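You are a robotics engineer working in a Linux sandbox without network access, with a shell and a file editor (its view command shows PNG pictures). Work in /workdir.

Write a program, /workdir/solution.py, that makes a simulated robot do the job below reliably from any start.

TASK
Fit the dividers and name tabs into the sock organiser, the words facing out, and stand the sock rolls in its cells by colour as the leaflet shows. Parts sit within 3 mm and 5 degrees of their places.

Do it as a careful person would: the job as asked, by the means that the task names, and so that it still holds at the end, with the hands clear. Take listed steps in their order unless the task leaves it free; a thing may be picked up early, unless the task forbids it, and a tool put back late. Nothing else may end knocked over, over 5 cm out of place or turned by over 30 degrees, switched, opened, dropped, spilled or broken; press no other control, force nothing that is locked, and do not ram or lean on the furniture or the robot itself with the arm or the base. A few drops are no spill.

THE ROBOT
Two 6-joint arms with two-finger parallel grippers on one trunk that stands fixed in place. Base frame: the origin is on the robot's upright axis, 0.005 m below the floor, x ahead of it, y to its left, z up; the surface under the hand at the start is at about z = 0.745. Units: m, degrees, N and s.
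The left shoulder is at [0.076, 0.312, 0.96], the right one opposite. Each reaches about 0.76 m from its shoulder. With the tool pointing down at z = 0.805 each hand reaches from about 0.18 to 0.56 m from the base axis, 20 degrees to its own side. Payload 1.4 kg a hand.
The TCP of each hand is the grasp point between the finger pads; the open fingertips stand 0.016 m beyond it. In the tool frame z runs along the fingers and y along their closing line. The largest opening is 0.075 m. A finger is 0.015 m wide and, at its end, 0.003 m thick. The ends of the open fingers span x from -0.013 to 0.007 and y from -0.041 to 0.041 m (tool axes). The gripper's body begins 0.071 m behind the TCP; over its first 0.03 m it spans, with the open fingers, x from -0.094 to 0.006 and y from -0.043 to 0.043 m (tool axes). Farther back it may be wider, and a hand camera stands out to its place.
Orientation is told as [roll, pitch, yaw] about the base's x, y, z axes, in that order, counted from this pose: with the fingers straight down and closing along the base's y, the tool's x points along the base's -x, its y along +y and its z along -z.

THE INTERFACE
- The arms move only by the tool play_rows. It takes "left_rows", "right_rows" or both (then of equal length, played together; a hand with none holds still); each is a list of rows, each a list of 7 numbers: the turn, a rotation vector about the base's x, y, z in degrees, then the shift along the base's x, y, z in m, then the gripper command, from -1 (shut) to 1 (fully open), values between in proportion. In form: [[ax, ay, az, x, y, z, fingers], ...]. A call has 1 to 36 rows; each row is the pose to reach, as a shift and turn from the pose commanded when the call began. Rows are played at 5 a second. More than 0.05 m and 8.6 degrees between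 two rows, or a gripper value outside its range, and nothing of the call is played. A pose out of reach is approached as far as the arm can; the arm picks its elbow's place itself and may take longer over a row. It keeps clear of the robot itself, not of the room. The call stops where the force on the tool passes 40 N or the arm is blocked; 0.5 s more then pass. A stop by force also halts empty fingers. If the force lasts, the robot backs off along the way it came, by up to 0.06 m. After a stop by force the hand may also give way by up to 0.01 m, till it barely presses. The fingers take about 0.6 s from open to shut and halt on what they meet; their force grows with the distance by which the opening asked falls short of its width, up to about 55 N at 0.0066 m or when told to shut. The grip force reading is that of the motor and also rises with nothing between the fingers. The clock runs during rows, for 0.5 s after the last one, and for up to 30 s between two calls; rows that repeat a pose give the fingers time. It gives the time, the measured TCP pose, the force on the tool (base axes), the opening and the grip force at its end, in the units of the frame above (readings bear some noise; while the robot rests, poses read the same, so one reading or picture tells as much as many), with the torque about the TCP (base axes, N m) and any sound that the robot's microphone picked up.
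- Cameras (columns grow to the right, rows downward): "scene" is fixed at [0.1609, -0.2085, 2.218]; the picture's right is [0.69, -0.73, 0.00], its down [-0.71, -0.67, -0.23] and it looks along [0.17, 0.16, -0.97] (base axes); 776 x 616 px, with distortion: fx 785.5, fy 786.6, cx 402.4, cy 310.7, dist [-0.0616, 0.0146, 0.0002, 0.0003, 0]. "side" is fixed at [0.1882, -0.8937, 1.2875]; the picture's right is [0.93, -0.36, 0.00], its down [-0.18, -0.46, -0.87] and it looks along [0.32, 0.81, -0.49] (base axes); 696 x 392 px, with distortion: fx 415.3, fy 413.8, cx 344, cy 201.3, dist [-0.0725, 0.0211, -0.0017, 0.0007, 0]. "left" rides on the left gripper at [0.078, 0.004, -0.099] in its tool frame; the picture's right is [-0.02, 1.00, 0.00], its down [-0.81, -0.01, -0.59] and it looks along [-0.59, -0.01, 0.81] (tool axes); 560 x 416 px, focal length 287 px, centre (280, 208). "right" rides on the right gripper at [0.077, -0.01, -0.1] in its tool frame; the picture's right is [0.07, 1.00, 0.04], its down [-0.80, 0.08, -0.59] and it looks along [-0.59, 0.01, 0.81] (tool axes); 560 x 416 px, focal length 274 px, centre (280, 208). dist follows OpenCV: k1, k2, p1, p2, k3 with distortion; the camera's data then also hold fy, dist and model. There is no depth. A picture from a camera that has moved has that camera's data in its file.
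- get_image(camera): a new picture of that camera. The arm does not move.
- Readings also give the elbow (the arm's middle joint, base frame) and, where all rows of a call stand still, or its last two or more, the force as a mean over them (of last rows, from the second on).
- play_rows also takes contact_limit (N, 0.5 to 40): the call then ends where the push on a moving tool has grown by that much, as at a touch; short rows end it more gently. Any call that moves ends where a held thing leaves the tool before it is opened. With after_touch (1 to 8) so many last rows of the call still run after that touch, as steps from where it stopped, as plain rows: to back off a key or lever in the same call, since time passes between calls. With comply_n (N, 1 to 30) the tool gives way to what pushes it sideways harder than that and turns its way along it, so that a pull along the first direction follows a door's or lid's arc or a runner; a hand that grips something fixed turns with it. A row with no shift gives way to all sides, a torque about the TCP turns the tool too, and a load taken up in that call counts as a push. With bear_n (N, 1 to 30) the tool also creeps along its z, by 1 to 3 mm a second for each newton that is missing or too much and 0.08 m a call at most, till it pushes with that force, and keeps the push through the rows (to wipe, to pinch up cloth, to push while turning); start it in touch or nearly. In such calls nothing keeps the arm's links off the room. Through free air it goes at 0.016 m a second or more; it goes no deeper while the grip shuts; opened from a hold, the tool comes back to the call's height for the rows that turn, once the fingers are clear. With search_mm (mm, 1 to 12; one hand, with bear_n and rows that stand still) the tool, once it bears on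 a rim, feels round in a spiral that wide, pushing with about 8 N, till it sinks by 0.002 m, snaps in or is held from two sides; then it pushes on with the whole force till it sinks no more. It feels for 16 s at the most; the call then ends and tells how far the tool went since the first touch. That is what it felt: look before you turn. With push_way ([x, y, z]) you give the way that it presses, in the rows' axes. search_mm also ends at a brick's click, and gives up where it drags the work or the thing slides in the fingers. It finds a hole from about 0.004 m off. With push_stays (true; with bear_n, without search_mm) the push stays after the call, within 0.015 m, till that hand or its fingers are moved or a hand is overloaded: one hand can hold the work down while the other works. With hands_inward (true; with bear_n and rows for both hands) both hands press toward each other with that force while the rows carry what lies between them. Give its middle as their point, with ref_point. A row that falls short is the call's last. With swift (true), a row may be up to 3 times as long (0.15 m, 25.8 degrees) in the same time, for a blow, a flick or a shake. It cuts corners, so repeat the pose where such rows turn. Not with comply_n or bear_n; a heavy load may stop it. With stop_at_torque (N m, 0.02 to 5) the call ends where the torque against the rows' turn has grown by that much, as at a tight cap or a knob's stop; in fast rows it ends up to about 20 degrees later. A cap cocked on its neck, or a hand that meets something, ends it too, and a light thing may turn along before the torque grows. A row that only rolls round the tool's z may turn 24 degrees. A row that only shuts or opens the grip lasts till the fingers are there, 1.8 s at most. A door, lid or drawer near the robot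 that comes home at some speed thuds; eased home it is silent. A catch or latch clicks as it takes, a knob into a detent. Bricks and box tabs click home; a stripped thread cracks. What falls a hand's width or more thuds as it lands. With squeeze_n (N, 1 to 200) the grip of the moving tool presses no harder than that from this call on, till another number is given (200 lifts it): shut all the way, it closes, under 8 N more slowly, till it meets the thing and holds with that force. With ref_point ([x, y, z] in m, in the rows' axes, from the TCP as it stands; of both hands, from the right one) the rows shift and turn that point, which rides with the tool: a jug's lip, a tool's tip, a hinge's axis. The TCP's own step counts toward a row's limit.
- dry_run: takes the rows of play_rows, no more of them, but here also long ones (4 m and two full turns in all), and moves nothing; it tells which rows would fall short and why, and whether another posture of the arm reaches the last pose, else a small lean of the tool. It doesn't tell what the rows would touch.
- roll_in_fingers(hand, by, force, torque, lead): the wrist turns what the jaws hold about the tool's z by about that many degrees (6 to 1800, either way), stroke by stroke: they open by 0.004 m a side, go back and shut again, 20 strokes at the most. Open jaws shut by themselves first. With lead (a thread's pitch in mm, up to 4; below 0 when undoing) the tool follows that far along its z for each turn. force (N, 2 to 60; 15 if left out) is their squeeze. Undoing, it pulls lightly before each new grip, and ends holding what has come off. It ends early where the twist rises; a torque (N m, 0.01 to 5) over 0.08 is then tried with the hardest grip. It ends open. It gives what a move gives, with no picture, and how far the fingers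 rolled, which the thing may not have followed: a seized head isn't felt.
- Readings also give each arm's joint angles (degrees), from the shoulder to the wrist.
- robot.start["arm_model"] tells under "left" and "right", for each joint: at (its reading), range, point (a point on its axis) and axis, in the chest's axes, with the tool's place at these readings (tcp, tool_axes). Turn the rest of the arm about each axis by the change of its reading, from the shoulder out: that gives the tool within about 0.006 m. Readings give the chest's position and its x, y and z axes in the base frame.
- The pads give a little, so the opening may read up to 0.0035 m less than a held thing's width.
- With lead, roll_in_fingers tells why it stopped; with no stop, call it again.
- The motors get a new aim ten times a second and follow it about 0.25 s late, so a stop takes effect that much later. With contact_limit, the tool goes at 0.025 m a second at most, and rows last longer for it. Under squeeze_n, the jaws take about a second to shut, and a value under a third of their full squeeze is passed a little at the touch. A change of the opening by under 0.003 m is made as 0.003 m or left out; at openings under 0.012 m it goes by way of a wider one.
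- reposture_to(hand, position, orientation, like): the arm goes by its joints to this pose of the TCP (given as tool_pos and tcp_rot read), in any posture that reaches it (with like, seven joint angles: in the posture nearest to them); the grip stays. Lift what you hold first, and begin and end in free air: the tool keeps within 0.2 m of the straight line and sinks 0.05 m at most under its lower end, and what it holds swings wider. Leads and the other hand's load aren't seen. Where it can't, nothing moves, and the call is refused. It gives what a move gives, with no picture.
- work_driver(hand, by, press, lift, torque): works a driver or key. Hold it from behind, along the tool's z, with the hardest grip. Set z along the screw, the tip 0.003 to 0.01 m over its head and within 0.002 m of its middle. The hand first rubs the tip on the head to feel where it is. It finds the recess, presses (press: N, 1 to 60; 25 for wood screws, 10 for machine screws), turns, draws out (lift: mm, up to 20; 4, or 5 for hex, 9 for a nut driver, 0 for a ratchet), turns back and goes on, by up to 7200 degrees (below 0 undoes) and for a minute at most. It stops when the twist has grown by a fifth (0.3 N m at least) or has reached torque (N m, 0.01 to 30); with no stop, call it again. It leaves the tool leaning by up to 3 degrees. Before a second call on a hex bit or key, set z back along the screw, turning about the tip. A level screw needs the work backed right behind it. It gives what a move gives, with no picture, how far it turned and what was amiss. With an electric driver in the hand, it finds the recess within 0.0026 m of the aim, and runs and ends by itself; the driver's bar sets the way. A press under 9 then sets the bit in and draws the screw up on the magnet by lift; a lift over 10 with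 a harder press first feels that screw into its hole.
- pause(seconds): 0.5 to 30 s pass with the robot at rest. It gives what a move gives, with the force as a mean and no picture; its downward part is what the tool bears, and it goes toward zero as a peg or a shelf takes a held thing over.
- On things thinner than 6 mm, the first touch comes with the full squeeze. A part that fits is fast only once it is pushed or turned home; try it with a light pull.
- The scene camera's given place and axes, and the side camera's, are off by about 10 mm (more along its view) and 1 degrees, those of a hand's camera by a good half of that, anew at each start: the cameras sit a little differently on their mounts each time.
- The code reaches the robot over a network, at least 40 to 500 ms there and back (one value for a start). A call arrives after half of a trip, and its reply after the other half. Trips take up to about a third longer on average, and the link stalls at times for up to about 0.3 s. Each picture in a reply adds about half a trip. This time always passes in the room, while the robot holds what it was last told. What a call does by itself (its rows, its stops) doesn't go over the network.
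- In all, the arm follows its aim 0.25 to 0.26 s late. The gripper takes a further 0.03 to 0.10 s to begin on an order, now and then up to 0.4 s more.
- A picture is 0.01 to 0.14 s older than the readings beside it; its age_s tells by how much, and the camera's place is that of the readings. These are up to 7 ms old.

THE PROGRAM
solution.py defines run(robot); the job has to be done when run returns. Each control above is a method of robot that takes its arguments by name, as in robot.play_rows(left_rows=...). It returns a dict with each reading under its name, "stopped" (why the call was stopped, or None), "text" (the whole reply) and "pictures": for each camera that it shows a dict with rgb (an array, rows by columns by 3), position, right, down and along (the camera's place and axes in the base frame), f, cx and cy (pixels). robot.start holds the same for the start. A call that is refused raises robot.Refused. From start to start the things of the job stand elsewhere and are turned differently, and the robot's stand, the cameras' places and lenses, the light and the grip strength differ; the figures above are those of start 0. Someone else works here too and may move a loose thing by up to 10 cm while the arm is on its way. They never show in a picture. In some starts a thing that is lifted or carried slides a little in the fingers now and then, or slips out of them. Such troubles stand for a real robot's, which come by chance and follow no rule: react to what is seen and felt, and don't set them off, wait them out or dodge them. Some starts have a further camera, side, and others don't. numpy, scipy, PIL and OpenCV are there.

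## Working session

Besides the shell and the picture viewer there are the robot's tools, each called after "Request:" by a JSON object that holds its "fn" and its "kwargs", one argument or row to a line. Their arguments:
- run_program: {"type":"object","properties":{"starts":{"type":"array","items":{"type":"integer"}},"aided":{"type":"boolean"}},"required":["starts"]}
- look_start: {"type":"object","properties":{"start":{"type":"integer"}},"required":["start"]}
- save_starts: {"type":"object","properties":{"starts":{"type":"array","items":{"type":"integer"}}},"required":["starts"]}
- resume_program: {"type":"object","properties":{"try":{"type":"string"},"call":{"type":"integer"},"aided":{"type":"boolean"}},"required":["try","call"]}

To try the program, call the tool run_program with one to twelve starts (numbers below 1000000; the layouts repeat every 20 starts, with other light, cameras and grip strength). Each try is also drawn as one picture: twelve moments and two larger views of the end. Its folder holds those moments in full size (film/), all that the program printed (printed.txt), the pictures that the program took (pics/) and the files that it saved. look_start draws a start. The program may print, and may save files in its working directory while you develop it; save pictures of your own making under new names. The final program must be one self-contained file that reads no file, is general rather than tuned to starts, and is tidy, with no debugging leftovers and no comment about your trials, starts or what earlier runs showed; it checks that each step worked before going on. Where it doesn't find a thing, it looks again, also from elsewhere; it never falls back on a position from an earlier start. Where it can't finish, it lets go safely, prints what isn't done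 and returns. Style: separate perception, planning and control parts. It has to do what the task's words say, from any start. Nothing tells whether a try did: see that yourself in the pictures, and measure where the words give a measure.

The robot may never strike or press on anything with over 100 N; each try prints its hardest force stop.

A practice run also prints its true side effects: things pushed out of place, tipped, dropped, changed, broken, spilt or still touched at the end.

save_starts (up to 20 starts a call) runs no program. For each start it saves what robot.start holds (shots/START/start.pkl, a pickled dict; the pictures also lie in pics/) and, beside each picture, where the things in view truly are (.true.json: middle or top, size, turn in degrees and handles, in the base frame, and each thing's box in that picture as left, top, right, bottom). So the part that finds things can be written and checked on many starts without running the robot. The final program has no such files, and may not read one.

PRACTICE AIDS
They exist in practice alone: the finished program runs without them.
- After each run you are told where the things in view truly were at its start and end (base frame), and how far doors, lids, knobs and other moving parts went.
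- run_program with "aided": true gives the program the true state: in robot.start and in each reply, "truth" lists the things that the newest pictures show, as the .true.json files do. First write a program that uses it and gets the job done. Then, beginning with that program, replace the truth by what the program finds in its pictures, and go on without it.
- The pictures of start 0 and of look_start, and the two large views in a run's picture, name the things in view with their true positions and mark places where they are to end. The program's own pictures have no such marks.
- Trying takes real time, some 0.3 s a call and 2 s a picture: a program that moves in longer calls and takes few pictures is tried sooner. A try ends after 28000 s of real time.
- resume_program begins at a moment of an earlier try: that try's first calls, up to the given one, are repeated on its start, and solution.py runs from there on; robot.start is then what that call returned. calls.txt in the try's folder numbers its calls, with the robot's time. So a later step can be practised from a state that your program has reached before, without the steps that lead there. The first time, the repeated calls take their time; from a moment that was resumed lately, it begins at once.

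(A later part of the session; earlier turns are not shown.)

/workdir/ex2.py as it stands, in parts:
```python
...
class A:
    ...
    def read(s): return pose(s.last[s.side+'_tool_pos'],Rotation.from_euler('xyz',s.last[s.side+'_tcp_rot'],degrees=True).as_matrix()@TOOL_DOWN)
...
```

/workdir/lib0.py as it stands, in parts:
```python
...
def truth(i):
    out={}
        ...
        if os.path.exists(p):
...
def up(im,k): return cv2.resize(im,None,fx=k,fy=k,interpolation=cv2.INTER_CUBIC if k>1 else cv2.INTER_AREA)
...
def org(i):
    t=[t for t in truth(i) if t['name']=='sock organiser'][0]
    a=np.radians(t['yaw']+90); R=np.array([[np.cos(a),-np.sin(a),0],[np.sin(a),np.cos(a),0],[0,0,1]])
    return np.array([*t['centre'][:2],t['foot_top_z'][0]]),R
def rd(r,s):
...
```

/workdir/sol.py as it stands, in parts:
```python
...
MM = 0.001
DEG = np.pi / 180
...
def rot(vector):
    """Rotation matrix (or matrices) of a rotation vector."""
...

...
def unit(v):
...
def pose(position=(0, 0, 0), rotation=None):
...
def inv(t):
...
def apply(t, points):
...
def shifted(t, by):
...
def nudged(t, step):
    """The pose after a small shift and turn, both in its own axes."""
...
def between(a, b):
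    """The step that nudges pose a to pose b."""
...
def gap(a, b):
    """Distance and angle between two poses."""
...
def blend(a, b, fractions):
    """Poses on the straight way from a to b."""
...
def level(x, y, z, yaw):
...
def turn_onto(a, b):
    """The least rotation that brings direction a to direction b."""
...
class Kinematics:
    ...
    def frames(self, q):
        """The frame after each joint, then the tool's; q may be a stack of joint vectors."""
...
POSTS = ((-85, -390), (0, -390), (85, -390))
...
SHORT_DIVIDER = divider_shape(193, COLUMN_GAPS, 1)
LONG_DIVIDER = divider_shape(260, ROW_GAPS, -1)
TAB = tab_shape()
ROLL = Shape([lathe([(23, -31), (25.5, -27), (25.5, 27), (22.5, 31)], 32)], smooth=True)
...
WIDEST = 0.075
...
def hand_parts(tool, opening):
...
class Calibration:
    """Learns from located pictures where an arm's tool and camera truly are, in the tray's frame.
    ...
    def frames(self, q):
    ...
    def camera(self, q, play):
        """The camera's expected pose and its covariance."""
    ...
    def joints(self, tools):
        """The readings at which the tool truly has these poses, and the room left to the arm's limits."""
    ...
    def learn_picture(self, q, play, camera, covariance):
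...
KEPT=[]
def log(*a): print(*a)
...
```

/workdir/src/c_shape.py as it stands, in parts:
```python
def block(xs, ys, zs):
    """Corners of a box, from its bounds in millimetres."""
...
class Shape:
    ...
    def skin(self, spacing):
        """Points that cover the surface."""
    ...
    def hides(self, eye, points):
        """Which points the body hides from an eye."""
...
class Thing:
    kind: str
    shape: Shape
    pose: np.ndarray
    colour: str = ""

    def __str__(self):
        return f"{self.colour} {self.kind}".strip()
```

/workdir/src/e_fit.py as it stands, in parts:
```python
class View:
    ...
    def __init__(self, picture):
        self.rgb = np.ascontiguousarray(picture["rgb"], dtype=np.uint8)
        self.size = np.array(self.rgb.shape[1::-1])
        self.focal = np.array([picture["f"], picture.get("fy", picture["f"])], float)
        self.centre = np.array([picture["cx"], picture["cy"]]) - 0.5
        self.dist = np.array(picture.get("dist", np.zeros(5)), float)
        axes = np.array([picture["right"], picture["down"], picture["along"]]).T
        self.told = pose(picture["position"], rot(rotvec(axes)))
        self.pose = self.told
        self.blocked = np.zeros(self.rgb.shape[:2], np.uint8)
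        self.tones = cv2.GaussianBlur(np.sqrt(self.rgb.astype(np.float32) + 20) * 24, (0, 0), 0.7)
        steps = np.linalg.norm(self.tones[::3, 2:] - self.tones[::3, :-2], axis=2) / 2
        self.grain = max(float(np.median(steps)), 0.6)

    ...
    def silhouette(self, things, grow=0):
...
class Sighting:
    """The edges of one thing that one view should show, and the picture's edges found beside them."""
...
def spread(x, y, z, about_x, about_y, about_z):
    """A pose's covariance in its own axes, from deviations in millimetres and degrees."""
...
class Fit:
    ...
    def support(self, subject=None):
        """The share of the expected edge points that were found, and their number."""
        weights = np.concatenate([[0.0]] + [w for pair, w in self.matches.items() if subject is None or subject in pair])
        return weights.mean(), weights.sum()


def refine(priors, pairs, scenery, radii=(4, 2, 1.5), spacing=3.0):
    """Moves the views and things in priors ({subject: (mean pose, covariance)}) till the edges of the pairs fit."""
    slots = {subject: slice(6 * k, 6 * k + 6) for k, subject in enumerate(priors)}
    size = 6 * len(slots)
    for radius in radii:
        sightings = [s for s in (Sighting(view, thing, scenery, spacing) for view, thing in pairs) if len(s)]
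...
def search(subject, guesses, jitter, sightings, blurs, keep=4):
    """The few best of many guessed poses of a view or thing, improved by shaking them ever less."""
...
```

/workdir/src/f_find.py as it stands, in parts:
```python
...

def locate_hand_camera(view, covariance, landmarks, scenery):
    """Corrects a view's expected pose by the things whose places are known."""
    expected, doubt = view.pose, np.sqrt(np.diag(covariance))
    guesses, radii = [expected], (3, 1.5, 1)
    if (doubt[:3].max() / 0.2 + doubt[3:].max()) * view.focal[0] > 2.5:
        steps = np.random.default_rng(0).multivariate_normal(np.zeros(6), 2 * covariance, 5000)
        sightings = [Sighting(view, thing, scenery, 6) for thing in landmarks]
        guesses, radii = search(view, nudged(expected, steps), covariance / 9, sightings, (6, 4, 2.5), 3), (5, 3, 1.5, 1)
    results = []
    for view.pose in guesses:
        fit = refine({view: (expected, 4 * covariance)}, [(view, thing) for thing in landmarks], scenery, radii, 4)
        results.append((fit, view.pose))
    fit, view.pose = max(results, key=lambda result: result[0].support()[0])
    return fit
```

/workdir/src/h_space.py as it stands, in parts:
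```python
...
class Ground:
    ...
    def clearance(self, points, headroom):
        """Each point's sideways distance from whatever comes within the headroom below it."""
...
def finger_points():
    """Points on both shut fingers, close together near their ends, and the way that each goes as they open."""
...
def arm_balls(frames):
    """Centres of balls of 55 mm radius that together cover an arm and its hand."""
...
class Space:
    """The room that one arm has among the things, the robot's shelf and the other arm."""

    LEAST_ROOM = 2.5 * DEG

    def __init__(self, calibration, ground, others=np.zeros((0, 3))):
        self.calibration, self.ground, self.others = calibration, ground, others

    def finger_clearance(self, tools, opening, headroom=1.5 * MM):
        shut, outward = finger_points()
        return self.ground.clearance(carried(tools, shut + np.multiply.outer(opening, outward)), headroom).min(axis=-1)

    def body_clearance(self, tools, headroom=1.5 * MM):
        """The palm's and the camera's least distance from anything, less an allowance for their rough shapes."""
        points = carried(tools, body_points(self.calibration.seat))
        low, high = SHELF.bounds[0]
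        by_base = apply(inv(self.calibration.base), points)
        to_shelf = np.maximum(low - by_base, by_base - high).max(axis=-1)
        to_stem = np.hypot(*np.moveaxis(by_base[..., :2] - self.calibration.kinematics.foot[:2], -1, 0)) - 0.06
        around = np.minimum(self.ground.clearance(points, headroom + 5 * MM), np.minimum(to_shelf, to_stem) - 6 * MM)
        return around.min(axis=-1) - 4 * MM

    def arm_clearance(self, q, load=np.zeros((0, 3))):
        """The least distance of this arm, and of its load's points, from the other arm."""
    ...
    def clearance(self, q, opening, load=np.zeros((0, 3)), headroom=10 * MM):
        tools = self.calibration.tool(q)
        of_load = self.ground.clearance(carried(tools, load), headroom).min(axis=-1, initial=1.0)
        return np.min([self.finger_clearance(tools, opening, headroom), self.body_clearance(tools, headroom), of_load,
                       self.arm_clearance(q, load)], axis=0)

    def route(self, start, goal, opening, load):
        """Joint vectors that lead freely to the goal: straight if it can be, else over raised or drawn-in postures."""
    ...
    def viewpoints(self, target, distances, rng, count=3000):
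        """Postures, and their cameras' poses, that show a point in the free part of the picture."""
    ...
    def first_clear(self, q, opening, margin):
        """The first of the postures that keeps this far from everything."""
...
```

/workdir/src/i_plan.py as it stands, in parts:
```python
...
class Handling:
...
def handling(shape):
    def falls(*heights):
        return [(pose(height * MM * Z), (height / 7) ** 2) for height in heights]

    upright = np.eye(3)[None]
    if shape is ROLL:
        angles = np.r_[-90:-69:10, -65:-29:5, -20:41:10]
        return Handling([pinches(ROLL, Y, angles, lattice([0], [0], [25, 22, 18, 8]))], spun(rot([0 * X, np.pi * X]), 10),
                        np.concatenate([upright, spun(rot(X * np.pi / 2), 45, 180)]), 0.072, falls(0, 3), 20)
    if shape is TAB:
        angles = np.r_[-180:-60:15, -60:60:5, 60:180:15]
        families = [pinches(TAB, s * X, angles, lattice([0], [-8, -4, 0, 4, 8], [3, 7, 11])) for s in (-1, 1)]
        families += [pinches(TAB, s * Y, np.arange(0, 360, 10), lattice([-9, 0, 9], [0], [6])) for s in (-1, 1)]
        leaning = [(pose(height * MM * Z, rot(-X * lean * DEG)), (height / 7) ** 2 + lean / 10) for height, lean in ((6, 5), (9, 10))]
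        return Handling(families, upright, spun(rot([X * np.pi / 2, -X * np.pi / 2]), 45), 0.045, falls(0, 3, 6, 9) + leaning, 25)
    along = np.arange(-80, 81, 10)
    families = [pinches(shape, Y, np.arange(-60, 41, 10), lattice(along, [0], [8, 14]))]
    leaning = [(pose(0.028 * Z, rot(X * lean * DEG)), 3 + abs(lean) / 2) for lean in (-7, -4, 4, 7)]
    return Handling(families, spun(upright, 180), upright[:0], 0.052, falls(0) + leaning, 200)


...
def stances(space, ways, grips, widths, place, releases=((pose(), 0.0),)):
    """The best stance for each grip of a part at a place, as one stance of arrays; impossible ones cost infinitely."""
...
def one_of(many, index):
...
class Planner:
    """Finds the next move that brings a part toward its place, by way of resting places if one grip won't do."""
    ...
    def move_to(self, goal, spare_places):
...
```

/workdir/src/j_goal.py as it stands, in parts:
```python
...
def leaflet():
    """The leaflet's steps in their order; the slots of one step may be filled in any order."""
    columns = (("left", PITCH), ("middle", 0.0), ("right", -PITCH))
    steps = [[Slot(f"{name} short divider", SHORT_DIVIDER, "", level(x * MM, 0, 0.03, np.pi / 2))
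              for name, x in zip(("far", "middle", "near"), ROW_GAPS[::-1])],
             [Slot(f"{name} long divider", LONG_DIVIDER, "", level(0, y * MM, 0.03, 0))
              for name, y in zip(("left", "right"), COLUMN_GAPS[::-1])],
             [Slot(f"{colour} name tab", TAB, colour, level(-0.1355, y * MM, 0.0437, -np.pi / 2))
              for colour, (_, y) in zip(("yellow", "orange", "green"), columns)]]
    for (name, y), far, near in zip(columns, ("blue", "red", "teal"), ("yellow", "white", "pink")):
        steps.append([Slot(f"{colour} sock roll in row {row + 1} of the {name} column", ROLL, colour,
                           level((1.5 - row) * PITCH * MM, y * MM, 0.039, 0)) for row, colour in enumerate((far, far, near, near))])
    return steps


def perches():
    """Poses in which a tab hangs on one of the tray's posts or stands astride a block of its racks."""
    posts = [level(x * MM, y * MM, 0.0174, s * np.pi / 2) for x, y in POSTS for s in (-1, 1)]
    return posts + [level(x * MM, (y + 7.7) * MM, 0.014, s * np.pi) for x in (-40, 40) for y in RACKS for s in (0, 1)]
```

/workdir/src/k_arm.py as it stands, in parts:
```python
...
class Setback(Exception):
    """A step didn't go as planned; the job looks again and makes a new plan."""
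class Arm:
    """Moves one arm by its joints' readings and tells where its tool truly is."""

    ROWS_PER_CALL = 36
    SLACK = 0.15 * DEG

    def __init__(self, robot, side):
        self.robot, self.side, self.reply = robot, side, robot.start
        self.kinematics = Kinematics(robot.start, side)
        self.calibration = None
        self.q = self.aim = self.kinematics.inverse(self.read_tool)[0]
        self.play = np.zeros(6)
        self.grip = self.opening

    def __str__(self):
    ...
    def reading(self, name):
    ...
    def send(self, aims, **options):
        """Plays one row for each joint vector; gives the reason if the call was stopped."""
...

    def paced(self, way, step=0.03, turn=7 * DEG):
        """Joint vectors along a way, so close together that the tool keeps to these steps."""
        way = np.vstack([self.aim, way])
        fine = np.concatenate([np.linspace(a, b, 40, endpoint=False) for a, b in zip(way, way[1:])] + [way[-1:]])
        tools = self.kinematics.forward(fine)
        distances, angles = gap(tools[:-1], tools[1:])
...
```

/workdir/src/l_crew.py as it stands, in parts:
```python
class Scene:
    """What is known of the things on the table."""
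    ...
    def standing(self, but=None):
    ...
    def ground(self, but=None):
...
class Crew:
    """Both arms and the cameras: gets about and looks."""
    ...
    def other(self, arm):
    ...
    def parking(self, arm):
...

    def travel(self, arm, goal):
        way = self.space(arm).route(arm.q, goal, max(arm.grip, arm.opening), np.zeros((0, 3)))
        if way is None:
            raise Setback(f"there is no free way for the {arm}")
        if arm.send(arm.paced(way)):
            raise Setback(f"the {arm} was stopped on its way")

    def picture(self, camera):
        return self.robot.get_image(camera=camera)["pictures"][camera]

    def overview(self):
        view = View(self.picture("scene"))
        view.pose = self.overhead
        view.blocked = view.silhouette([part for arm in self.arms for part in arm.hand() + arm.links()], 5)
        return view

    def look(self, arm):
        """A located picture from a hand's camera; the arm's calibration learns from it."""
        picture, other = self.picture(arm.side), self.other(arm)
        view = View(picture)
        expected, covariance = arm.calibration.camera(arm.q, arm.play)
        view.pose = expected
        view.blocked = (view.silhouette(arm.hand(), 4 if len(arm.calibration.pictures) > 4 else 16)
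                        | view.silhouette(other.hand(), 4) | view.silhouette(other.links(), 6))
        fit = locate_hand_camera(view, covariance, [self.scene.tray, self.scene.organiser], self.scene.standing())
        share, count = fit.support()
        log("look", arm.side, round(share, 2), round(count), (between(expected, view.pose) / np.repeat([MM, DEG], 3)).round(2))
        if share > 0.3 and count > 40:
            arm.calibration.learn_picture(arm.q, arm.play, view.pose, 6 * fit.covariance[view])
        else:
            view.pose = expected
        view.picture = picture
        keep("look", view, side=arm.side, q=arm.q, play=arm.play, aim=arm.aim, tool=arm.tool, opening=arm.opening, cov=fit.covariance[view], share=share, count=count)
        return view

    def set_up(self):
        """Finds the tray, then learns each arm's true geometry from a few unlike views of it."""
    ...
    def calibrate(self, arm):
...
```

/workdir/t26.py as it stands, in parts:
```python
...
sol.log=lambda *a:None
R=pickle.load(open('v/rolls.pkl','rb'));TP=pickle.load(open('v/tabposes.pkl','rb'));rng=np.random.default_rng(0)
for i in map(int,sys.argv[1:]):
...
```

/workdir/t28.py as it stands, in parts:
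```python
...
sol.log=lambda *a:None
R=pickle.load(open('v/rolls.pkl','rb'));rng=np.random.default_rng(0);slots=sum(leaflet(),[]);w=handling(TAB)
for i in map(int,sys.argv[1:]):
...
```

```bash
cd /workdir && python3 - <<'EOF'
s=open('src/j_goal.py').read()
s=s[:s.index('def perches')]+'''def perches():
    """The poses in which a tab hangs on one of the tray's posts."""
    return [level(x * MM, y * MM, 0.0174, s * np.pi / 2) for x, y in POSTS for s in (-1, 1)]


'''
open('src/j_goal.py','w').write(s)
s=open('src/i_plan.py').read()
s=s.replace('''        leaning = [(pose(height * MM * Z, rot(-X * lean * DEG)), (height / 7) ** 2 + lean / 10) for height, lean in ((6, 5), (9, 10))]
''','').replace("falls(0, 3, 6, 9) + leaning, 25)","falls(0, 3, 6), 25)")
open('src/i_plan.py','w').write(s)

s=open('src/c_shape.py').read()
s=s.replace('''    colour: str = ""

    def __str__''','''    colour: str = ""
    views: list = field(default_factory=list)

    def __str__''')
open('src/c_shape.py','w').write(s)

s=open('src/h_space.py').read()
s=s.replace('''    LEAST_ROOM = 2.5 * DEG
''','''    LEAST_ROOM = 2.5 * DEG
    FRONT = 0.2
''').replace('''"""The room that one arm has among the things, the robot's shelf and the other arm."""''','''"""The room that one arm has among the things, the robot's shelf and the other arm.

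    The leaflet and other things stand beyond the tray, so the tool passes FRONT only straight toward a part.
    """''')
s=s.replace('''        around = np.minimum(self.ground.clearance(points, headroom + 5 * MM), np.minimum(to_shelf, to_stem) - 6 * MM)
        return around.min(axis=-1) - 4 * MM
''','''        to_front = np.maximum(tools[..., 0, 3:], self.FRONT + 0.02) + 0.05 - points[..., 0]
        around = [self.ground.clearance(points, headroom + 5 * MM), to_shelf - 6 * MM, to_stem - 6 * MM, to_front]
        return np.min(around, axis=(0, -1)) - 4 * MM
''')
s=s.replace('''                       self.arm_clearance(q, load)], axis=0)
''','''                       self.arm_clearance(q, load), self.FRONT + 0.035 - tools[..., 0, 3]], axis=0)

    def gate(self, tool):
        """The pose from which a tool goes straight out to one beyond the front, or None if there is no need."""
        if tool[0, 3] < self.FRONT + 0.01:
            return None
        inward = (apply(self.calibration.base, self.calibration.kinematics.foot) - tool[:3, 3]) * (1, 1, 0)
        return shifted(tool, inward / inward[0] * (self.FRONT - tool[0, 3]) + 0.015 * Z)
''')
open('src/h_space.py','w').write(s)

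s=open('src/e_fit.py').read()
s=s.replace('''        return weights.mean(), weights.sum()

''','''        return weights.mean(), weights.sum()

    def merit(self, subject=None):
        """How many more edge points were found than clutter would give."""
        share, count = self.support(subject)
        return count - 0.35 * count / max(share, 1e-6)

''')
s=s.replace('''        self.pose = self.told
''','''        self.pose, self.doubt = self.told, spread(0.3, 0.3, 0.3, 0.02, 0.02, 0.02)
''')
open('src/e_fit.py','w').write(s)

s=open('src/f_find.py').read()
s=s[:s.index('def locate_hand_camera')]+'''def locate_hand_camera(view, covariance, landmarks, scenery):
    """Corrects a view's expected pose by the things whose places are known."""
    def fit_from(guess):
        view.pose = guess
        return refine({view: (expected, 4 * covariance)}, [(view, thing) for thing in landmarks], scenery, (4, 2.5, 1.5, 1), 4), view.pose

    expected, doubt = view.pose, np.sqrt(np.diag(covariance))
    sightings = [Sighting(view, thing, scenery, 6) for thing in landmarks]
    results = [fit_from(expected)]
    if results[0][0].support()[0] < 0.5 or (doubt[:3].max() / 0.2 + doubt[3:].max()) * view.focal[0] > 2.5:
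        steps = np.random.default_rng(0).multivariate_normal(np.zeros(6), 3 * covariance, 5000)
        results += map(fit_from, search(view, nudged(expected, steps), covariance / 9, sightings, (6, 4, 2.5, 1.5), 3))
    fit, view.pose = max(results, key=lambda result: result[0].support()[0])
    return fit


def follow(thing, views, scenery, doubt):
    """Finds a thing near the pose in which it is expected."""
    def fit_from(guess):
        thing.pose = guess
        return refine({thing: (expected, doubt)}, [(view, thing) for view in views], scenery, (4, 2.5, 1.5)), thing.pose

    expected = thing.pose
    steps = np.random.default_rng(0).multivariate_normal(np.zeros(6), doubt, 1500)
    guesses = search(thing, nudged(expected, steps), doubt / 9, [Sighting(view, thing, scenery) for view in views], (5, 3, 1.5), 3)
    fit, thing.pose = max(map(fit_from, [expected, *guesses]), key=lambda result: result[0].merit())
    return fit


'''
open('src/f_find.py','w').write(s)

s=open('src/k_arm.py').read()
s=s.replace('''    SLACK = 0.15 * DEG
''','''    SLACK = 0.15 * DEG
    FRICTION = np.radians([0.16, 0.45, 0.18, 0.25, 0.26, 0.2])
''').replace('''        self.play = np.zeros(6)
        self.grip = self.opening
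''','''        self.play, self.droop = np.zeros(6), np.zeros(3)
        self.grip = self.opening
        self.load, self.held = None, None
''')
s+='''    def glide(self, tool, step=0.02):
        """Moves the tool straight to a pose, leading each joint by its friction and play."""
        distance, angle = gap(self.tool, tool)
        line = blend(self.tool, tool, np.linspace(0, 1, int(max(distance / step, angle / (5 * DEG))) + 2))
        q, room = self.calibration.joints(shifted(line, self.droop))
        if room[1:].min() < 0.3 * DEG:
            raise Setback(f"the {self} can't reach that far")
        way = np.tanh(2 * np.diff(q, axis=0) / self.FRICTION)
        play = np.clip(self.play + 2 * way, -1, 1) * self.calibration.values[Calibration.PLAY]
        self.run(q[1:] + way * self.FRICTION - play)

    def miss(self, tool):
        """How far the tool, or the farthest end of its load, is from a pose: sideways and upward."""
        points = np.zeros((1, 3)) if self.load is None else apply(self.held, self.load.shape.corners)
        offsets = apply(self.tool, points) - apply(tool, points)
        return np.hypot(offsets[:, 0], offsets[:, 1]).max(), self.tool[2, 3] - tool[2, 3]

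    def settle(self, tool, sideways, upward, tries=6):
        """Corrects the tool in free air till it is within these distances of a pose."""
        for _ in range(tries):
            aside, above = self.miss(tool)
            if aside < sideways and abs(above) < upward:
                break
            self.glide(tool)
            self.droop = np.clip(self.droop + 0.2 * (tool - self.tool)[:3, 3], -3 * MM, 3 * MM)
        log("   settle", _, (np.array(self.miss(tool)) / MM).round(1), (self.droop / MM).round(1))

    def set_grip(self, opening, **options):
        self.grip = opening
        self.run(self.aim, **options)


'''
s=s.replace('''axis=1)


    def glide''','''axis=1)

    def glide''')
s=s.replace('''    def paced(self''','''    def run(self, aims, **options):
        reason = self.send(aims, **options)
        if reason:
            raise Setback(f"the {self} was stopped: {reason}")

    def paced(self''')
open('src/k_arm.py','w').write(s)

s=open('src/l_crew.py').read()
old=s[s.index('    def travel'):s.index('    def picture')]
s=s.replace(old,'''    def travel(self, arm, goal):
        """Brings an arm, and what it holds, through free air to a posture."""
        space = self.space(arm, arm.load)
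        gate = space.gate(arm.tool)
        if gate is not None:
            arm.glide(gate)
        load = np.zeros((0, 3)) if arm.load is None else apply(arm.held, arm.load.shape.skin(0.008))
        way = space.route(arm.q, goal, max(arm.grip, arm.opening), load)
        if way is None:
            raise Setback(f"there is no free way for the {arm}")
        arm.run(arm.paced(way))

    def reach(self, arm, tool):
        """Brings a tool through free air to a pose."""
        gate = self.space(arm, arm.load).gate(tool)
        self.travel(arm, arm.calibration.joints(tool if gate is None else gate)[0])
        if gate is not None:
            arm.glide(tool)

    def take_view(self, arm, target, distances, rating, space=None):
        """Brings a camera to the best rated of the free viewpoints of a target; tells whether there was one."""
        space = space or self.space(arm)
        q, cameras = space.viewpoints(target, distances, self.rng)
        q, cameras = q[:250], cameras[:250]
        goal = space.first_clear(q[np.argsort(0.04 * np.abs(q - arm.q).max(axis=1, initial=0) - rating(cameras))], WIDEST, 0.02)
        if goal is not None:
            arm.grip = WIDEST
            self.travel(arm, goal)
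        return goal is not None

''')
s=s.replace('''        view.blocked = (view.silhouette(arm.hand(), 4 if''','''        for carrier in self.arms:
            if carrier.load:
                carrier.load.pose = carrier.tool @ carrier.held
        view.blocked = (view.silhouette(arm.hand(), 4 if''')
s=s.replace('''        if share > 0.3 and count > 40:
            arm.calibration.learn_picture(arm.q, arm.play, view.pose, 6 * fit.covariance[view])
        else:
            view.pose = expected
''','''        if share > 0.38 and count > 40:
            view.doubt = 6 * fit.covariance[view]
            arm.calibration.learn_picture(arm.q, arm.play, view.pose, view.doubt)
        else:
            view.pose, view.doubt = expected, covariance
''').replace('log("look", arm.side','log("      look", arm.side').replace("cov=fit.covariance[view], share=share, count=count)","cov=view.doubt, share=share, count=count, parts=[(t.kind, t.colour, t.pose) for t in self.scene.parts], t=arm.reply['t'])")
open('src/l_crew.py','w').write(s)
EOF
cat > src/m_move.py <<'EOF'
# =============================================================================
# Control: taking a part and setting it down
# =============================================================================

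class Transfer:
    """One move of one part, watched by the other hand's camera."""

    def __init__(self, crew, part, move):
        self.crew, self.scene, self.part, self.move = crew, crew.scene, part, move
        self.arm, self.watcher, self.ways = move.arm, crew.other(move.arm), handling(part.shape)
        self.cameras = [self.arm]

    def run(self):
        self.post_watcher()
        self.take()
        self.set_down()

    def post_watcher(self):
        """Puts the idle hand where it sees the part come to its place and is out of the working arm's way."""
        crew, move, calibration = self.crew, self.move, self.arm.calibration
        stops = calibration.joints(np.array([move.take.tool, move.take.hover, shifted(move.leave.hover, 0.01 * Z), move.leave.tool]))[0]
        way = np.concatenate([np.linspace(a, b, 6) for a, b in zip([self.arm.q, *stops], stops)])
        space = Space(self.watcher.calibration, self.scene.ground(), arm_balls(calibration.frames(way)).reshape(-1, 3))
        points = apply(move.leave.hover @ inv(move.grip), self.part.shape.skin(0.01))
        target, hand = points.mean(axis=0), hand_parts(move.leave.hover, move.width)

        def rating(cameras):
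            eyes = cameras[:, :3, 3]
            seen = [1 - np.any([h.shape.hides(apply(inv(h.pose), eye), apply(inv(h.pose), points[::len(points) // 30 + 1]))
                                for h in hand], axis=0).mean() for eye in eyes]
            rays = unit(eyes - target)
            return seen * (0.4 + abs(rays @ move.leave.tool[:3, 1])) * np.minimum(rays[:, 2] / 0.65, 1)

        if crew.take_view(self.watcher, target, (0.22, 0.32), rating, space):
            self.cameras.append(self.watcher)
        else:
            crew.travel(self.watcher, crew.parking(self.watcher))

    def lower(self, tool, precision):
        """Goes down in short steps, which the soft arm can't press hard; gives the height left where it is held up."""
        arm = self.arm
        top = tool + pose(unit(Z - tool[2, 1] * tool[:3, 1]) * max(arm.miss(tool)[1], 0)) - pose()
        for stage in blend(top, tool, np.linspace(0, 1, int(gap(top, tool)[0] / 0.013) + 2)[1:]):
            arm.glide(stage, 0.007)
            log("   stage", (np.array(arm.miss(stage)) / MM).round(1), arm.reading("force"))
            if arm.miss(stage)[1] > 4 * MM:
                break
            if arm.miss(stage)[0] > 2 * precision:
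                arm.glide(stage)
        return arm.miss(tool)[1]

    def take(self):
        crew, arm, part, stance = self.crew, self.arm, self.part, self.move.take
        arm.grip, planned = stance.opening, part.pose
        crew.reach(arm, stance.hover)
        view = crew.look(arm)
        fit = follow(part, part.views + [view], self.scene.standing(), spread(1.5, 1.5, 1, 1, 1, 1))
        log("   hover", fit.support(view), between(planned, part.pose) / np.repeat([MM, DEG], 3))
        tool, hover = (part.pose @ inv(planned) @ end for end in (stance.tool, stance.hover))
        depth = apply(part.pose, part.shape.corners)[:, 2].max() - apply(tool, finger_points()[0])[:, 2].min()
        arm.settle(blend(tool, hover, min((depth + 0.008) / self.ways.lift, 1)), MM, 2.5 * MM)
        if self.lower(tool, MM) > 4 * MM:
            raise Setback(f"the fingers met something on their way down to the {part}")
        arm.settle(tool, MM, MM, 4)
        arm.set_grip(0, squeeze_n=self.ways.squeeze)
        log("   shut", arm.opening, arm.reading("finger_force"), (np.array(arm.miss(tool)) / MM).round(1))
        if not -0.15 * self.move.width - 3.8 * MM < arm.opening - self.move.width < 3 * MM:
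            raise Setback(f"the fingers didn't close on the {part} as they should")
        held = inv(arm.tool) @ part.pose
        held = pose(rotation=turn_onto(held[:3, :3] @ (inv(part.pose) @ tool)[:3, 1], Y)) @ held
        arm.load, arm.held, part.views = part, shifted(held, -held[1, 3] * Y), []
        arm.glide(hover, 0.012)

    def measure_load(self, doubt):
        """Sees how the part now sits in the fingers; gives how far its ends are from where they were thought to be."""
        arm, part = self.arm, self.part
        views = [self.crew.look(camera) for camera in self.cameras]
        tool = views[0].pose @ inv(arm.calibration.seat)
        part.pose = tool @ arm.held
        turn, lever = arm.held[:3, :3].T, np.cross(arm.held[:3, 3], np.eye(3))
        own = np.block([[turn, turn @ lever], [0 * turn, turn]])
        fit = follow(part, views, self.scene.standing(), own @ doubt @ own.T)
        before, arm.held = arm.held, inv(arm.tool) @ part.pose
        log("   load", [np.round(fit.support(v), 2) for v in views], between(inv(arm.held), inv(before)) / np.repeat([MM, DEG], 3), arm.opening)
        return np.linalg.norm(apply(before, part.shape.corners) - apply(arm.held, part.shape.corners), axis=1).max()

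    def set_down(self):
        crew, arm, part, move = self.crew, self.arm, self.part, self.move
        crew.reach(arm, shifted(move.leave.hover, 0.01 * Z))
        self.measure_load(spread(3, 0.7, 3, 1, 3, 1))
        stance = one_of(stances(crew.space(arm, part), self.ways, inv(arm.held)[None], np.array([move.width]), move.place, self.ways.releases), 0)
        log("   leave", stance.cost, gap(stance.tool, move.leave.tool))
        if not np.isfinite(stance.cost):
            raise Setback("no stance")
        arm.glide(shifted(stance.hover, 0.005 * Z))
        arm.settle(stance.hover, MM, 2 * MM)
        left = self.lower(stance.tool, MM)
        log("   left", left / MM)
        if left < 4 * MM:
            arm.settle(stance.tool, MM, 1.5 * MM, 2)
        arm.load = None
        part.pose = move.place
        arm.set_grip(stance.opening)
        arm.glide(stance.hover, 0.012)
        part.views = [crew.look(camera) for camera in self.cameras]
        fit = follow(part, part.views, self.scene.standing(), spread(2, 2, 3, 2, 2, 2))
        log("   placed", [np.round(fit.support(v), 2) for v in part.views], between(move.place, part.pose) / np.repeat([MM, DEG], 3))


EOF
cat > ex7.py <<'EOF'
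ROLLS=@ROLLS@
TABS=@TABS@
def run(robot):
    scene=Scene();crew=Crew(robot,scene);truth=robot.start['truth']
    try:
        crew.set_up()
        o=[t for t in truth if t['name']=='sock organiser'][0];W=level(*o['centre'][:2],o['foot_top_z'][0],(o['yaw']+90)*DEG);key=tuple(o['centre'][:2])
        for t in truth:
            if 'div' in t['name']: scene.parts.append(Thing(t['name'],SHORT_DIVIDER if 'short' in t['name'] else LONG_DIVIDER,inv(W)@level(*t['centre'],t['yaw']*DEG)))
        scene.parts+=[Thing('sock roll',ROLL,pose(p),c) for c,p in ROLLS[key]]+[Thing('name tab',TAB,np.array(p),c) for c,p in TABS.get(key,[])]
        v=crew.overview()
        for arm in crew.arms:
            crew.calibrate(arm)
            if arm.side=='right':
                V=[]
                for d in((-.5,.5,.7),(-.3,-.6,.7)):
                    p=np.array([0,-.26,.04]);crew.take_view(arm,p,(.22,.3),lambda c:unit(c[:,:3,3]-p)@d);V.append(crew.look(arm))
                for t in scene.parts:
                    if t.shape is not ROLL:
                        t.views=V;a=t.pose;f=follow(t,V,scene.standing(),spread(1,1,1,1,1,1));print(t,np.round(f.support(),2),between(a,t.pose)/np.repeat([MM,DEG],3))
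                    else: t.views=[v]
            crew.travel(arm,crew.parking(arm))
        slots=sum(leaflet(),[]);done=[]
        for k,s in enumerate(slots):
            C=[t for t in scene.parts if t.shape is s.shape and t.colour==s.colour and t not in done]
            for part in C[:1]:
                for _ in range(4):
                    t0=time.time();print('===',s.name,'t',max(a.reply['t'] for a in crew.arms),'pic',len(KEPT))
                    spare=[p for p in perches() if all(gap(p,t.pose)[0]>.04 for t in scene.parts)] if s.shape is TAB else [o.pose for o in slots[k+1:] if o.shape is s.shape][-2:]
                    m=Planner(part,{a:crew.space(a,part) for a in crew.arms}).move_to(s.pose,spare)
                    if m is None: break
                    print('  ',m.arm,m.take.cost,m.leave.cost,np.arccos(-.999*m.take.tool[2,2])/DEG,m.grip[:3,3]/MM,m.place[:3,3]/MM,m.take.opening,m.leave.opening)
                    try: Transfer(crew,part,m).run()
                    except Setback as e:
                        print('SETBACK',e,m.arm.reply['text']);m.arm.load=None;m.arm.set_grip(min(m.arm.opening+.012,WIDEST));m.arm.glide(shifted(m.arm.tool,Z*.04));crew.look(m.arm);break
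                    print('   took',time.time()-t0)
                    if m.place is s.pose: break
                done.append(part)
        for arm in crew.arms: crew.travel(arm,crew.parking(arm))
    finally:
        pickle.dump(KEPT,open('log.pkl','wb'));print('\n'*3000)
EOF
cat > mk7.py <<'EOF'
from lib0 import *
R=pickle.load(open('v/rolls.pkl','rb'));TP=pickle.load(open('v/tabposes.pkl','rb'))
key=lambda i:tuple([t for t in truth(i) if t['name']=='sock organiser'][0]['centre'][:2])
s=open('ex7.py').read().replace('@ROLLS@',repr({key(i):[(c,p.round(4).tolist()) for c,p in R[i]] for i in R})).replace('@TABS@',repr({key(i):[(c,TP[j,c].tolist()) for j,c in TP if j==i] for i in R}))
open('ex7b.py','w').write(s)
EOF
python3 mk7.py && python3 build.py ex7b.py && python3 -c "import solution"
```

```text
(no output)
```

Request:
{"fn": "run_program", "kwargs": {
  "starts": [2],
  "aided": true
}}

```text
start 2: the program crashed; ended at 835 s after 445 calls; force stops 0; side effects: none; picture: runs/011_start2/film.png
truly, at the start (base frame, m): sock organiser middle [0.437, 0.066, 0.767], turned -94.0 degrees; short divider middle [0.426, -0.078, 0.763], turned -177.0 degrees; short divider middle [0.423, -0.141, 0.763], turned 176.0 degrees; short divider middle [0.41, -0.182, 0.763], turned 177.0 degrees; long divider middle [0.417, -0.224, 0.763], turned 176.0 degrees; long divider middle [0.412, -0.247, 0.763], turned 177.0 degrees; yellow name tab middle [0.37, -0.334, 0.751], turned 64.0 degrees; orange name tab middle [0.462, -0.378, 0.749], turned 42.0 degrees; green name tab middle [0.274, -0.315, 0.749], turned 122.0 degrees; yellow sock roll middle [0.381, 0.252, 0.772], turned 85.0 degrees; yellow sock roll middle [0.485, 0.221, 0.772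], turned -140.0 degrees; blue sock roll middle [0.345, 0.328, 0.772], turned -91.0 degrees; blue sock roll middle [0.321, 0.23, 0.772], turned -135.0 degrees; white sock roll middle [0.499, 0.297, 0.772], turned 145.0 degrees; white sock roll middle [0.66, 0.368, 0.766], turned 11.0 degrees; red sock roll middle [0.433, 0.405, 0.772], turned 4.0 degrees
truly, at the end (base frame, m): sock organiser middle [0.437, 0.066, 0.767], turned -94.0 degrees; short divider middle [0.507, 0.062, 0.793], turned 84.0 degrees; short divider middle [0.437, 0.065, 0.771], turned -94.0 degrees; short divider middle [0.371, 0.07, 0.771], turned -94.0 degrees; long divider middle [0.417, -0.224, 0.763], turned 176.0 degrees; long divider middle [0.435, 0.031, 0.794], turned 176.0 degrees; yellow name tab middle [0.369, -0.334, 0.749], turned 65.0 degrees; orange name tab middle [0.325, -0.317, 0.759], turned 86.0 degrees; green name tab middle [0.274, -0.315, 0.749], turned 122.0 degrees; yellow sock roll middle [0.407, 0.137, 0.78], turned 134.0 degrees; yellow sock roll middle [0.34, 0.139, 0.78], turned -140.0 degrees; blue sock roll middle [0.544, 0.129, 0.78], turned -71.0 degrees; blue sock roll middle [0.476, 0.131, 0.78], turned -155.0 degrees; white sock roll middle [0.403, 0.066, 0.78], turned 85.0 degrees; white sock roll middle [0.339, 0.071, 0.78], turned -48.0 degrees; red sock roll middle [0.542, 0.052, 0.78], turned 74.0 degrees







































































































































































































































































































































































































































































































































































































































































































































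Traceback (most recent call last):
  File "solution.py", line 1590, in run
    try: Transfer(crew,part,m).run()
         ~~~~~~~~~~~~~~~~~~~~~~~~~^^
  File "solution.py", line 1454, in run
    self.set_down()
    ~~~~~~~~~~~~~^^
  File "solution.py", line 1533, in set_down
    arm.glide(shifted(stance.hover, 0.005 * Z))
    ~~~~~~~~~^^^^^^^^^^^^^^^^^^^^^^^^^^^^^^^^^^
  File "solution.py", line 1287, in glide
    self.run(q[1:] + way * self.FRICTION - play)
    ~~~~~~~~^^^^^^^^^^^^^^^^^^^^^^^^^^^^^^^^^^^^
  File "solution.py", line 1263, in run
    reason = self.send(aims, **options)
  File "solution.py", line 1259, in send
    raise Setback(f"the {self} fell short of its aim")
<run_path>.Setback: the left hand fell short of its aim

During handling of the above exception, another exception occurred:

Traceback (most recent call last):
  File "solution.py", line 1592, in run
    print('SETBACK',e,m.arm.reply['text']);m.arm.load=None;m.arm.set_grip(min(m.arm.opening+.012,WIDEST));m.arm.glide(shifted(m.arm.tool,Z*.04));crew.look(m.arm);break
                                                                                                          ~~~~~~~~~~~^^^^^^^^^^^^^^^^^^^^^^^^^^^
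  File "solution.py", line 1287, in glide
    self.run(q[1:] + way * self.FRICTION - play)
    ~~~~~~~~^^^^^^^^^^^^^^^^^^^^^^^^^^^^^^^^^^^^
  File "solution.py", line 1263, in run
    reason = self.send(aims, **options)
  File "solution.py", line 1259, in send
    raise Setback(f"the {self} fell short of its aim")
<run_path>.Setback: the left hand fell short of its aim
```

```bash
cd /workdir && grep -v '^$' runs/011_start2/printed.txt | cut -c1-260 | sed -n 17,175p
```

```text
      look right 0.73 695 [-0.55 -0.37  0.17 -0.01  0.06  0.07]
      look right 0.63 624 [-0.15  0.03 -0.46  0.03 -0.03  0.01]
short divider [  0.75 275.08] [ 0.02 -0.08  0.32  0.11  0.06 -0.11]
short divider [  0.75 321.26] [ 0.51 -0.52  0.22  0.01  0.02  0.  ]
short divider [  0.72 338.73] [-0.25 -0.34  0.22 -0.22 -0.03 -0.22]
long divider [  0.88 410.29] [ 0.33  0.5   0.13  0.33 -0.11 -0.01]
long divider [  0.79 394.4 ] [ 0.24 -0.1   0.03 -0.41 -0.06  0.18]
yellow name tab [  0.79 101.74] [ 0.08 -0.27  0.08  0.55  0.12  0.01]
orange name tab [ 0.62 33.64] [ 0.15  0.2  -0.02 -0.55  0.09 -0.09]
green name tab [ 0.81 31.66] [ 0.05 -0.   -0.18  0.03  0.04  0.  ]
=== far short divider t 130.5 pic 18
plan short divider 0.71 floor 0.97
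   left hand 0.20080563628087011 0.1807771722857867 20.215879372625363 [-2.05  0.   13.64] [67.  0. 30.] 0.025 0.025
      look left 0.62 650 [-0.09 -0.08 -0.3   0.07 -0.19  0.11]
   hover (np.float64(0.8105919973228074), np.float64(251.2835191700703)) [ 0.01 -0.09 -0.   -0.26 -0.05 -0.04]
   settle 3 [ 0.5 -0.7] [ 0.5 -0.9  0.3]
   stage [1.5 1.3] [1.1, -0.6, 1.0]
   stage [1.4 0.9] [0.8, -1.7, 0.5]
   stage [ 1.  -0.1] [-1.3, 1.1, 1.4]
   settle 0 [ 1.  -0.1] [ 0.5 -0.9  0.3]
   shut 0.0041 58.9 [1.  0.3]
      look left 0.65 618 [-0.9   0.31 -0.85  0.16 -0.02  0.07]
   load [array([  0.67, 142.76])] [ 0.43 -0.66  2.43 -0.59 -1.57  0.48] 0.0041
   leave 0.18786178411829235 (np.float64(0.0028657618205260196), np.float64(0.027719660116822673))
   settle 4 [ 0.9 -0.3] [ 0.8 -1.   1.3]
   stage [ 0.2 -0.7] [-9.7, 4.9, -0.5]
   stage [1.2 9.6] [2.2, -1.3, 3.9]
   left 35.475808130142035
      look left 0.64 609 [-0.4   0.63 -0.51  0.12 -0.06  0.03]
   placed [array([  0.47, 104.52])] [-0.05 -1.   -1.15  2.35 -0.3   0.34]
   took 38.95923352241516
=== middle short divider t 169.5 pic 21
plan short divider 0.69 floor 0.91
   right hand 0.17135059998541385 0.20876745194988092 30.114481437984153 [-3.   0.  13.2] [ 0.  0. 30.] 0.025 0.025
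      look right 0.62 552 [ 0.05 -0.12  0.06  0.08  0.05 -0.  ]
   hover (np.float64(0.6888983630314355), np.float64(179.11357438817322)) [ 0.02  0.03 -0.01 -0.05 -0.01 -0.03]
   settle 1 [ 0.3 -0.3] [-0.1  0.   0.1]
   stage [ 0.8 -0.5] [0.1, 0.9, 1.3]
   stage [ 0.7 -1.1] [-0.3, 0.1, 1.7]
   stage [ 0.6 -0.9] [0.6, 0.0, 0.4]
   settle 0 [ 0.6 -0.9] [-0.1  0.   0.1]
   shut 0.0041 58.9 [ 0.2 -0.9]
      look right 0.61 468 [-1.13 -0.16 -0.55 -0.06 -0.11 -0.1 ]
      look left 0.64 456 [-0.56 -0.26  0.75  0.02  0.01 -0.08]
   load [array([  0.71, 103.12]), array([  0.67, 152.69])] [-0.3  -0.67 -0.36  0.18 -0.11  0.05] 0.0041
   leave 0.2081705819614848 (np.float64(0.001522491857529012), np.float64(0.004867925015536147))
   settle 4 [0.5 0.8] [0.5 0.8 0.8]
   stage [0.8 1.2] [0.3, -0.2, 0.6]
   stage [ 1.  -0.5] [6.2, 5.0, -0.7]
   stage [1.  0.2] [-1.7, -1.8, 0.1]
   stage [ 0.5 -0. ] [-1.1, -1.5, 1.4]
   stage [ 0.9 -0.5] [-5.7, -5.2, 1.7]
   left -0.468382729379567
   settle 0 [ 0.9 -0.5] [0.5 0.8 0.8]
      look right 0.57 452 [ 0.14 -0.39 -0.16  0.01 -0.02  0.01]
      look left 0.63 480 [-0.35 -0.17  0.49  0.02  0.01 -0.06]
   placed [array([  0.71, 186.83]), array([  0.62, 135.16])] [-0.33  0.42  0.12  0.   -0.05 -0.1 ]
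   took 47.02201771736145
=== near short divider t 212.1 pic 26
plan short divider 0.62 floor 0.89
   right hand 0.13531318364255934 0.16199014744575918 20.127780125611693 [-2.05  0.   13.64] [-67.   0.  30.] 0.025 0.025
      look right 0.63 815 [ 0.09 -0.56  0.19  0.07  0.04 -0.09]
   hover (np.float64(0.6820321053665115), np.float64(186.19476476505764)) [ 0.03  0.05  0.01  0.02 -0.   -0.04]
   settle 3 [0.6 0.4] [0.9 0.4 0.9]
   stage [ 0.4 -0.7] [-3.8, -1.6, 1.7]
   stage [0.1 0.1] [-0.2, -0.8, 0.7]
   stage [0.2 0.2] [-0.4, -0.5, 1.2]
   settle 0 [0.2 0.2] [0.9 0.4 0.9]
   shut 0.0041 58.8 [ 0.5 -0.5]
      look right 0.55 414 [-0.37  0.86  0.04  0.11  0.08  0.03]
      look left 0.58 525 [-0.46 -0.01 -0.45  0.17 -0.14  0.51]
   load [array([ 0.6 , 99.58]), array([  0.77, 186.81])] [-0.02  0.15  0.11  0.35 -0.19  0.02] 0.0041
   leave 0.16242899033172287 (np.float64(0.000423453130250528), np.float64(0.010277729669098592))
   settle 4 [0.7 0.6] [0.4 0.6 0.4]
   stage [0.9 0.1] [-1.0, -1.2, 0.7]
   stage [ 0.3 -1.1] [4.5, 5.8, -0.9]
   stage [ 0.4 -1.3] [0.2, 0.4, 0.7]
   stage [ 0.6 -1.5] [-0.4, -0.5, 0.3]
   stage [ 1.  -0.2] [1.0, 1.1, 1.5]
   left -0.17606603255630737
   settle 0 [ 1.  -0.2] [0.4 0.6 0.4]
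      look right 0.55 405 [-0.48  0.3   0.01  0.15  0.09  0.05]
      look left 0.59 575 [-0.55  0.09 -0.38  0.09 -0.03  0.35]
   placed [array([  0.71, 190.42]), array([  0.62, 146.5 ])] [ 0.55 -0.09  0.09  0.06  0.01  0.03]
   took 40.959195137023926
=== left long divider t 254.7 pic 31
plan long divider 1.36 floor 1.31
   right hand 0.3279000430181399 0.2372450080059403 29.992964498828567 [-33.    0.   19.2] [ 0.  33.5 30. ] 0.019 0.025
SETBACK there is no free way for the left hand t: 254.7
left_tool_pos: [0.2075, 0.0637, 0.9455]
left_tcp_rot: [43.9, -24.7, -73.4]
left_force: [0.0, 0.1, 0.5]
left_wrist_torque: [-0.02, 0.04, 0.0]
left_width: 0.0745
left_finger_force: 0.1
left_joint angles: [82.5, -3.9, 0.0, 126.0, 41.9, 137.1, 12.3]
left_elbow: [0.06, 0.2981, 1.2229]
right_tool_pos: [0.3715, 0.0625, 0.8369]
right_tcp_rot: [2.8, -18.4, 81.6]
right_force: [-0.7, -0.9, -1.5]
right_wrist_torque: [0.02, -0.02, -0.02]
right_width: 0.025
right_finger_force: 0.0
right_joint angles: [47.8, 46.4, 0.0, 71.5, 48.2, 77.5, -32.7]
right_elbow: [0.2017, -0.1429, 1.142]
right joints allow a turn about the tool's z of: [150.0, -80.0]
chest position: [-0.0, 0.0001, 0.96]
chest axes: [[1.0, 0.0, 0.0], [0.0, 1.0, 0.0], [0.0, 0.0, 1.0]]
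      look right 0.56 425 [-0.35  0.3  -0.22  0.1   0.    0.06]
=== right long divider t 260.5 pic 32
plan long divider 1.23 floor 1.42
   right hand 0.2727719062140299 0.3377642894108789 10.273230699831059 [-31.04   0.    13.91] [  0.  -33.5  30. ] 0.019 0.025
      look right 0.67 797 [-0.05 -0.06  0.12  0.04 -0.02  0.04]
   hover (np.float64(0.6600516389158818), np.float64(200.65569823042807)) [-0.01  0.14  0.07  0.24 -0.05  0.01]
   settle 1 [ 0.7 -1.4] [0.4 0.5 0.7]
   stage [ 1.6 -0.6] [-0.2, 0.0, 0.6]
   stage [1.  0.2] [0.9, 0.6, 0.7]
   stage [ 0.6 -0.6] [3.1, -0.1, 0.2]
   settle 0 [ 0.6 -0.6] [0.4 0.5 0.7]
   shut 0.0041 59.5 [ 0.3 -1.3]
      look right 0.66 720 [-0.73  0.4   0.01 -0.    0.03  0.02]
   load [array([  0.88, 138.87])] [-0.16  0.18  0.38 -2.93 -1.32  0.5 ] 0.0041
   leave 0.5969867854739055 (np.float64(0.0010001526917443981), np.float64(0.05850475429541257))
   settle 2 [ 0.5 -1.8] [0.2 0.3 1.3]
   stage [1.4 2.1] [-5.0, -4.7, 0.5]
   stage [1.5 7.7] [-4.0, -2.7, 4.4]
   left 32.78591238733051
      look right 0.64 690 [-0.6  -0.48  0.09 -0.04 -0.06 -0.06]
   placed [array([  0.56, 157.82])] [-0.05 -0.18  6.2  -1.25  1.16  0.43]
   took 37.10995149612427
=== yellow name tab t 295.9 pic 35
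plan yellow name tab inf floor 1.46
=== orange name tab t 295.9 pic 35
plan orange name tab 6.13 floor 1.66
   right hand 0.9116896028542042 0.38134060065877695 47.10057712491267 [  0.  -11.   16.2] [ -85.  -390.    17.4] 0.05600000000000001 0.05600000000000001
      look right 0.76 258 [-0.2  -0.08  0.09 -0.02  0.06 -0.16]
   hover (np.float64(0.8137982341542076), np.float64(87.07641105450021)) [-0.5   0.35 -1.42  0.27 -0.17  0.11]
   settle 3 [ 0.2 -0.2] [1.  0.1 1.9]
   stage [ 0.8 -0.5] [-2.0, -0.2, 0.6]
   stage [0.6 0.6] [2.0, -1.9, -1.7]
   settle 0 [0.6 0.6] [1.  0.1 1.9]
   shut 0.0353 21.9 [1.5 1.7]
      look right 0.69 517 [-0.53  0.73  0.2   0.04 -0.04  0.06]
   load [array([ 0.84, 69.35])] [ 0.31 -0.48 -2.08 -0.22  0.45  0.49] 0.0353
   leave 0.5488241256033322 (np.float64(0.00266420611277849), np.float64(0.016503642549272245))
   settle 1 [0.6 1. ] [0.9 0.2 1.8]
   stage [0.7 0.6] [-0.6, -0.6, 0.6]
   stage [0.6 0.4] [2.3, -1.9, -0.4]
   stage [ 0.7 -0. ] [0.1, 0.2, 0.6]
   stage [0.6 8.1] [3.8, -0.5, 4.8]
   left 8.14017658950377
      look right 0.68 534 [-0.4   0.72 -0.06  0.26  0.12  0.03]
   placed [array([ 0.86, 68.07])] [ 0.25 -0.4  -0.12  0.12  0.04  0.33]
   took 39.79418635368347
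=== orange name tab t 338.6 pic 38
plan orange name tab 0.72 floor 1.01
   right hand 0.1320594965725237 0.13912059930552614 10.362146959407836 [ 1.04  0.   11.91] [-135.5    0.    43.7] 0.0346 0.0346
SETBACK the left hand fell short of its aim t: 338.6
left_tool_pos: [0.1039, 0.5576, 0.9823]
```

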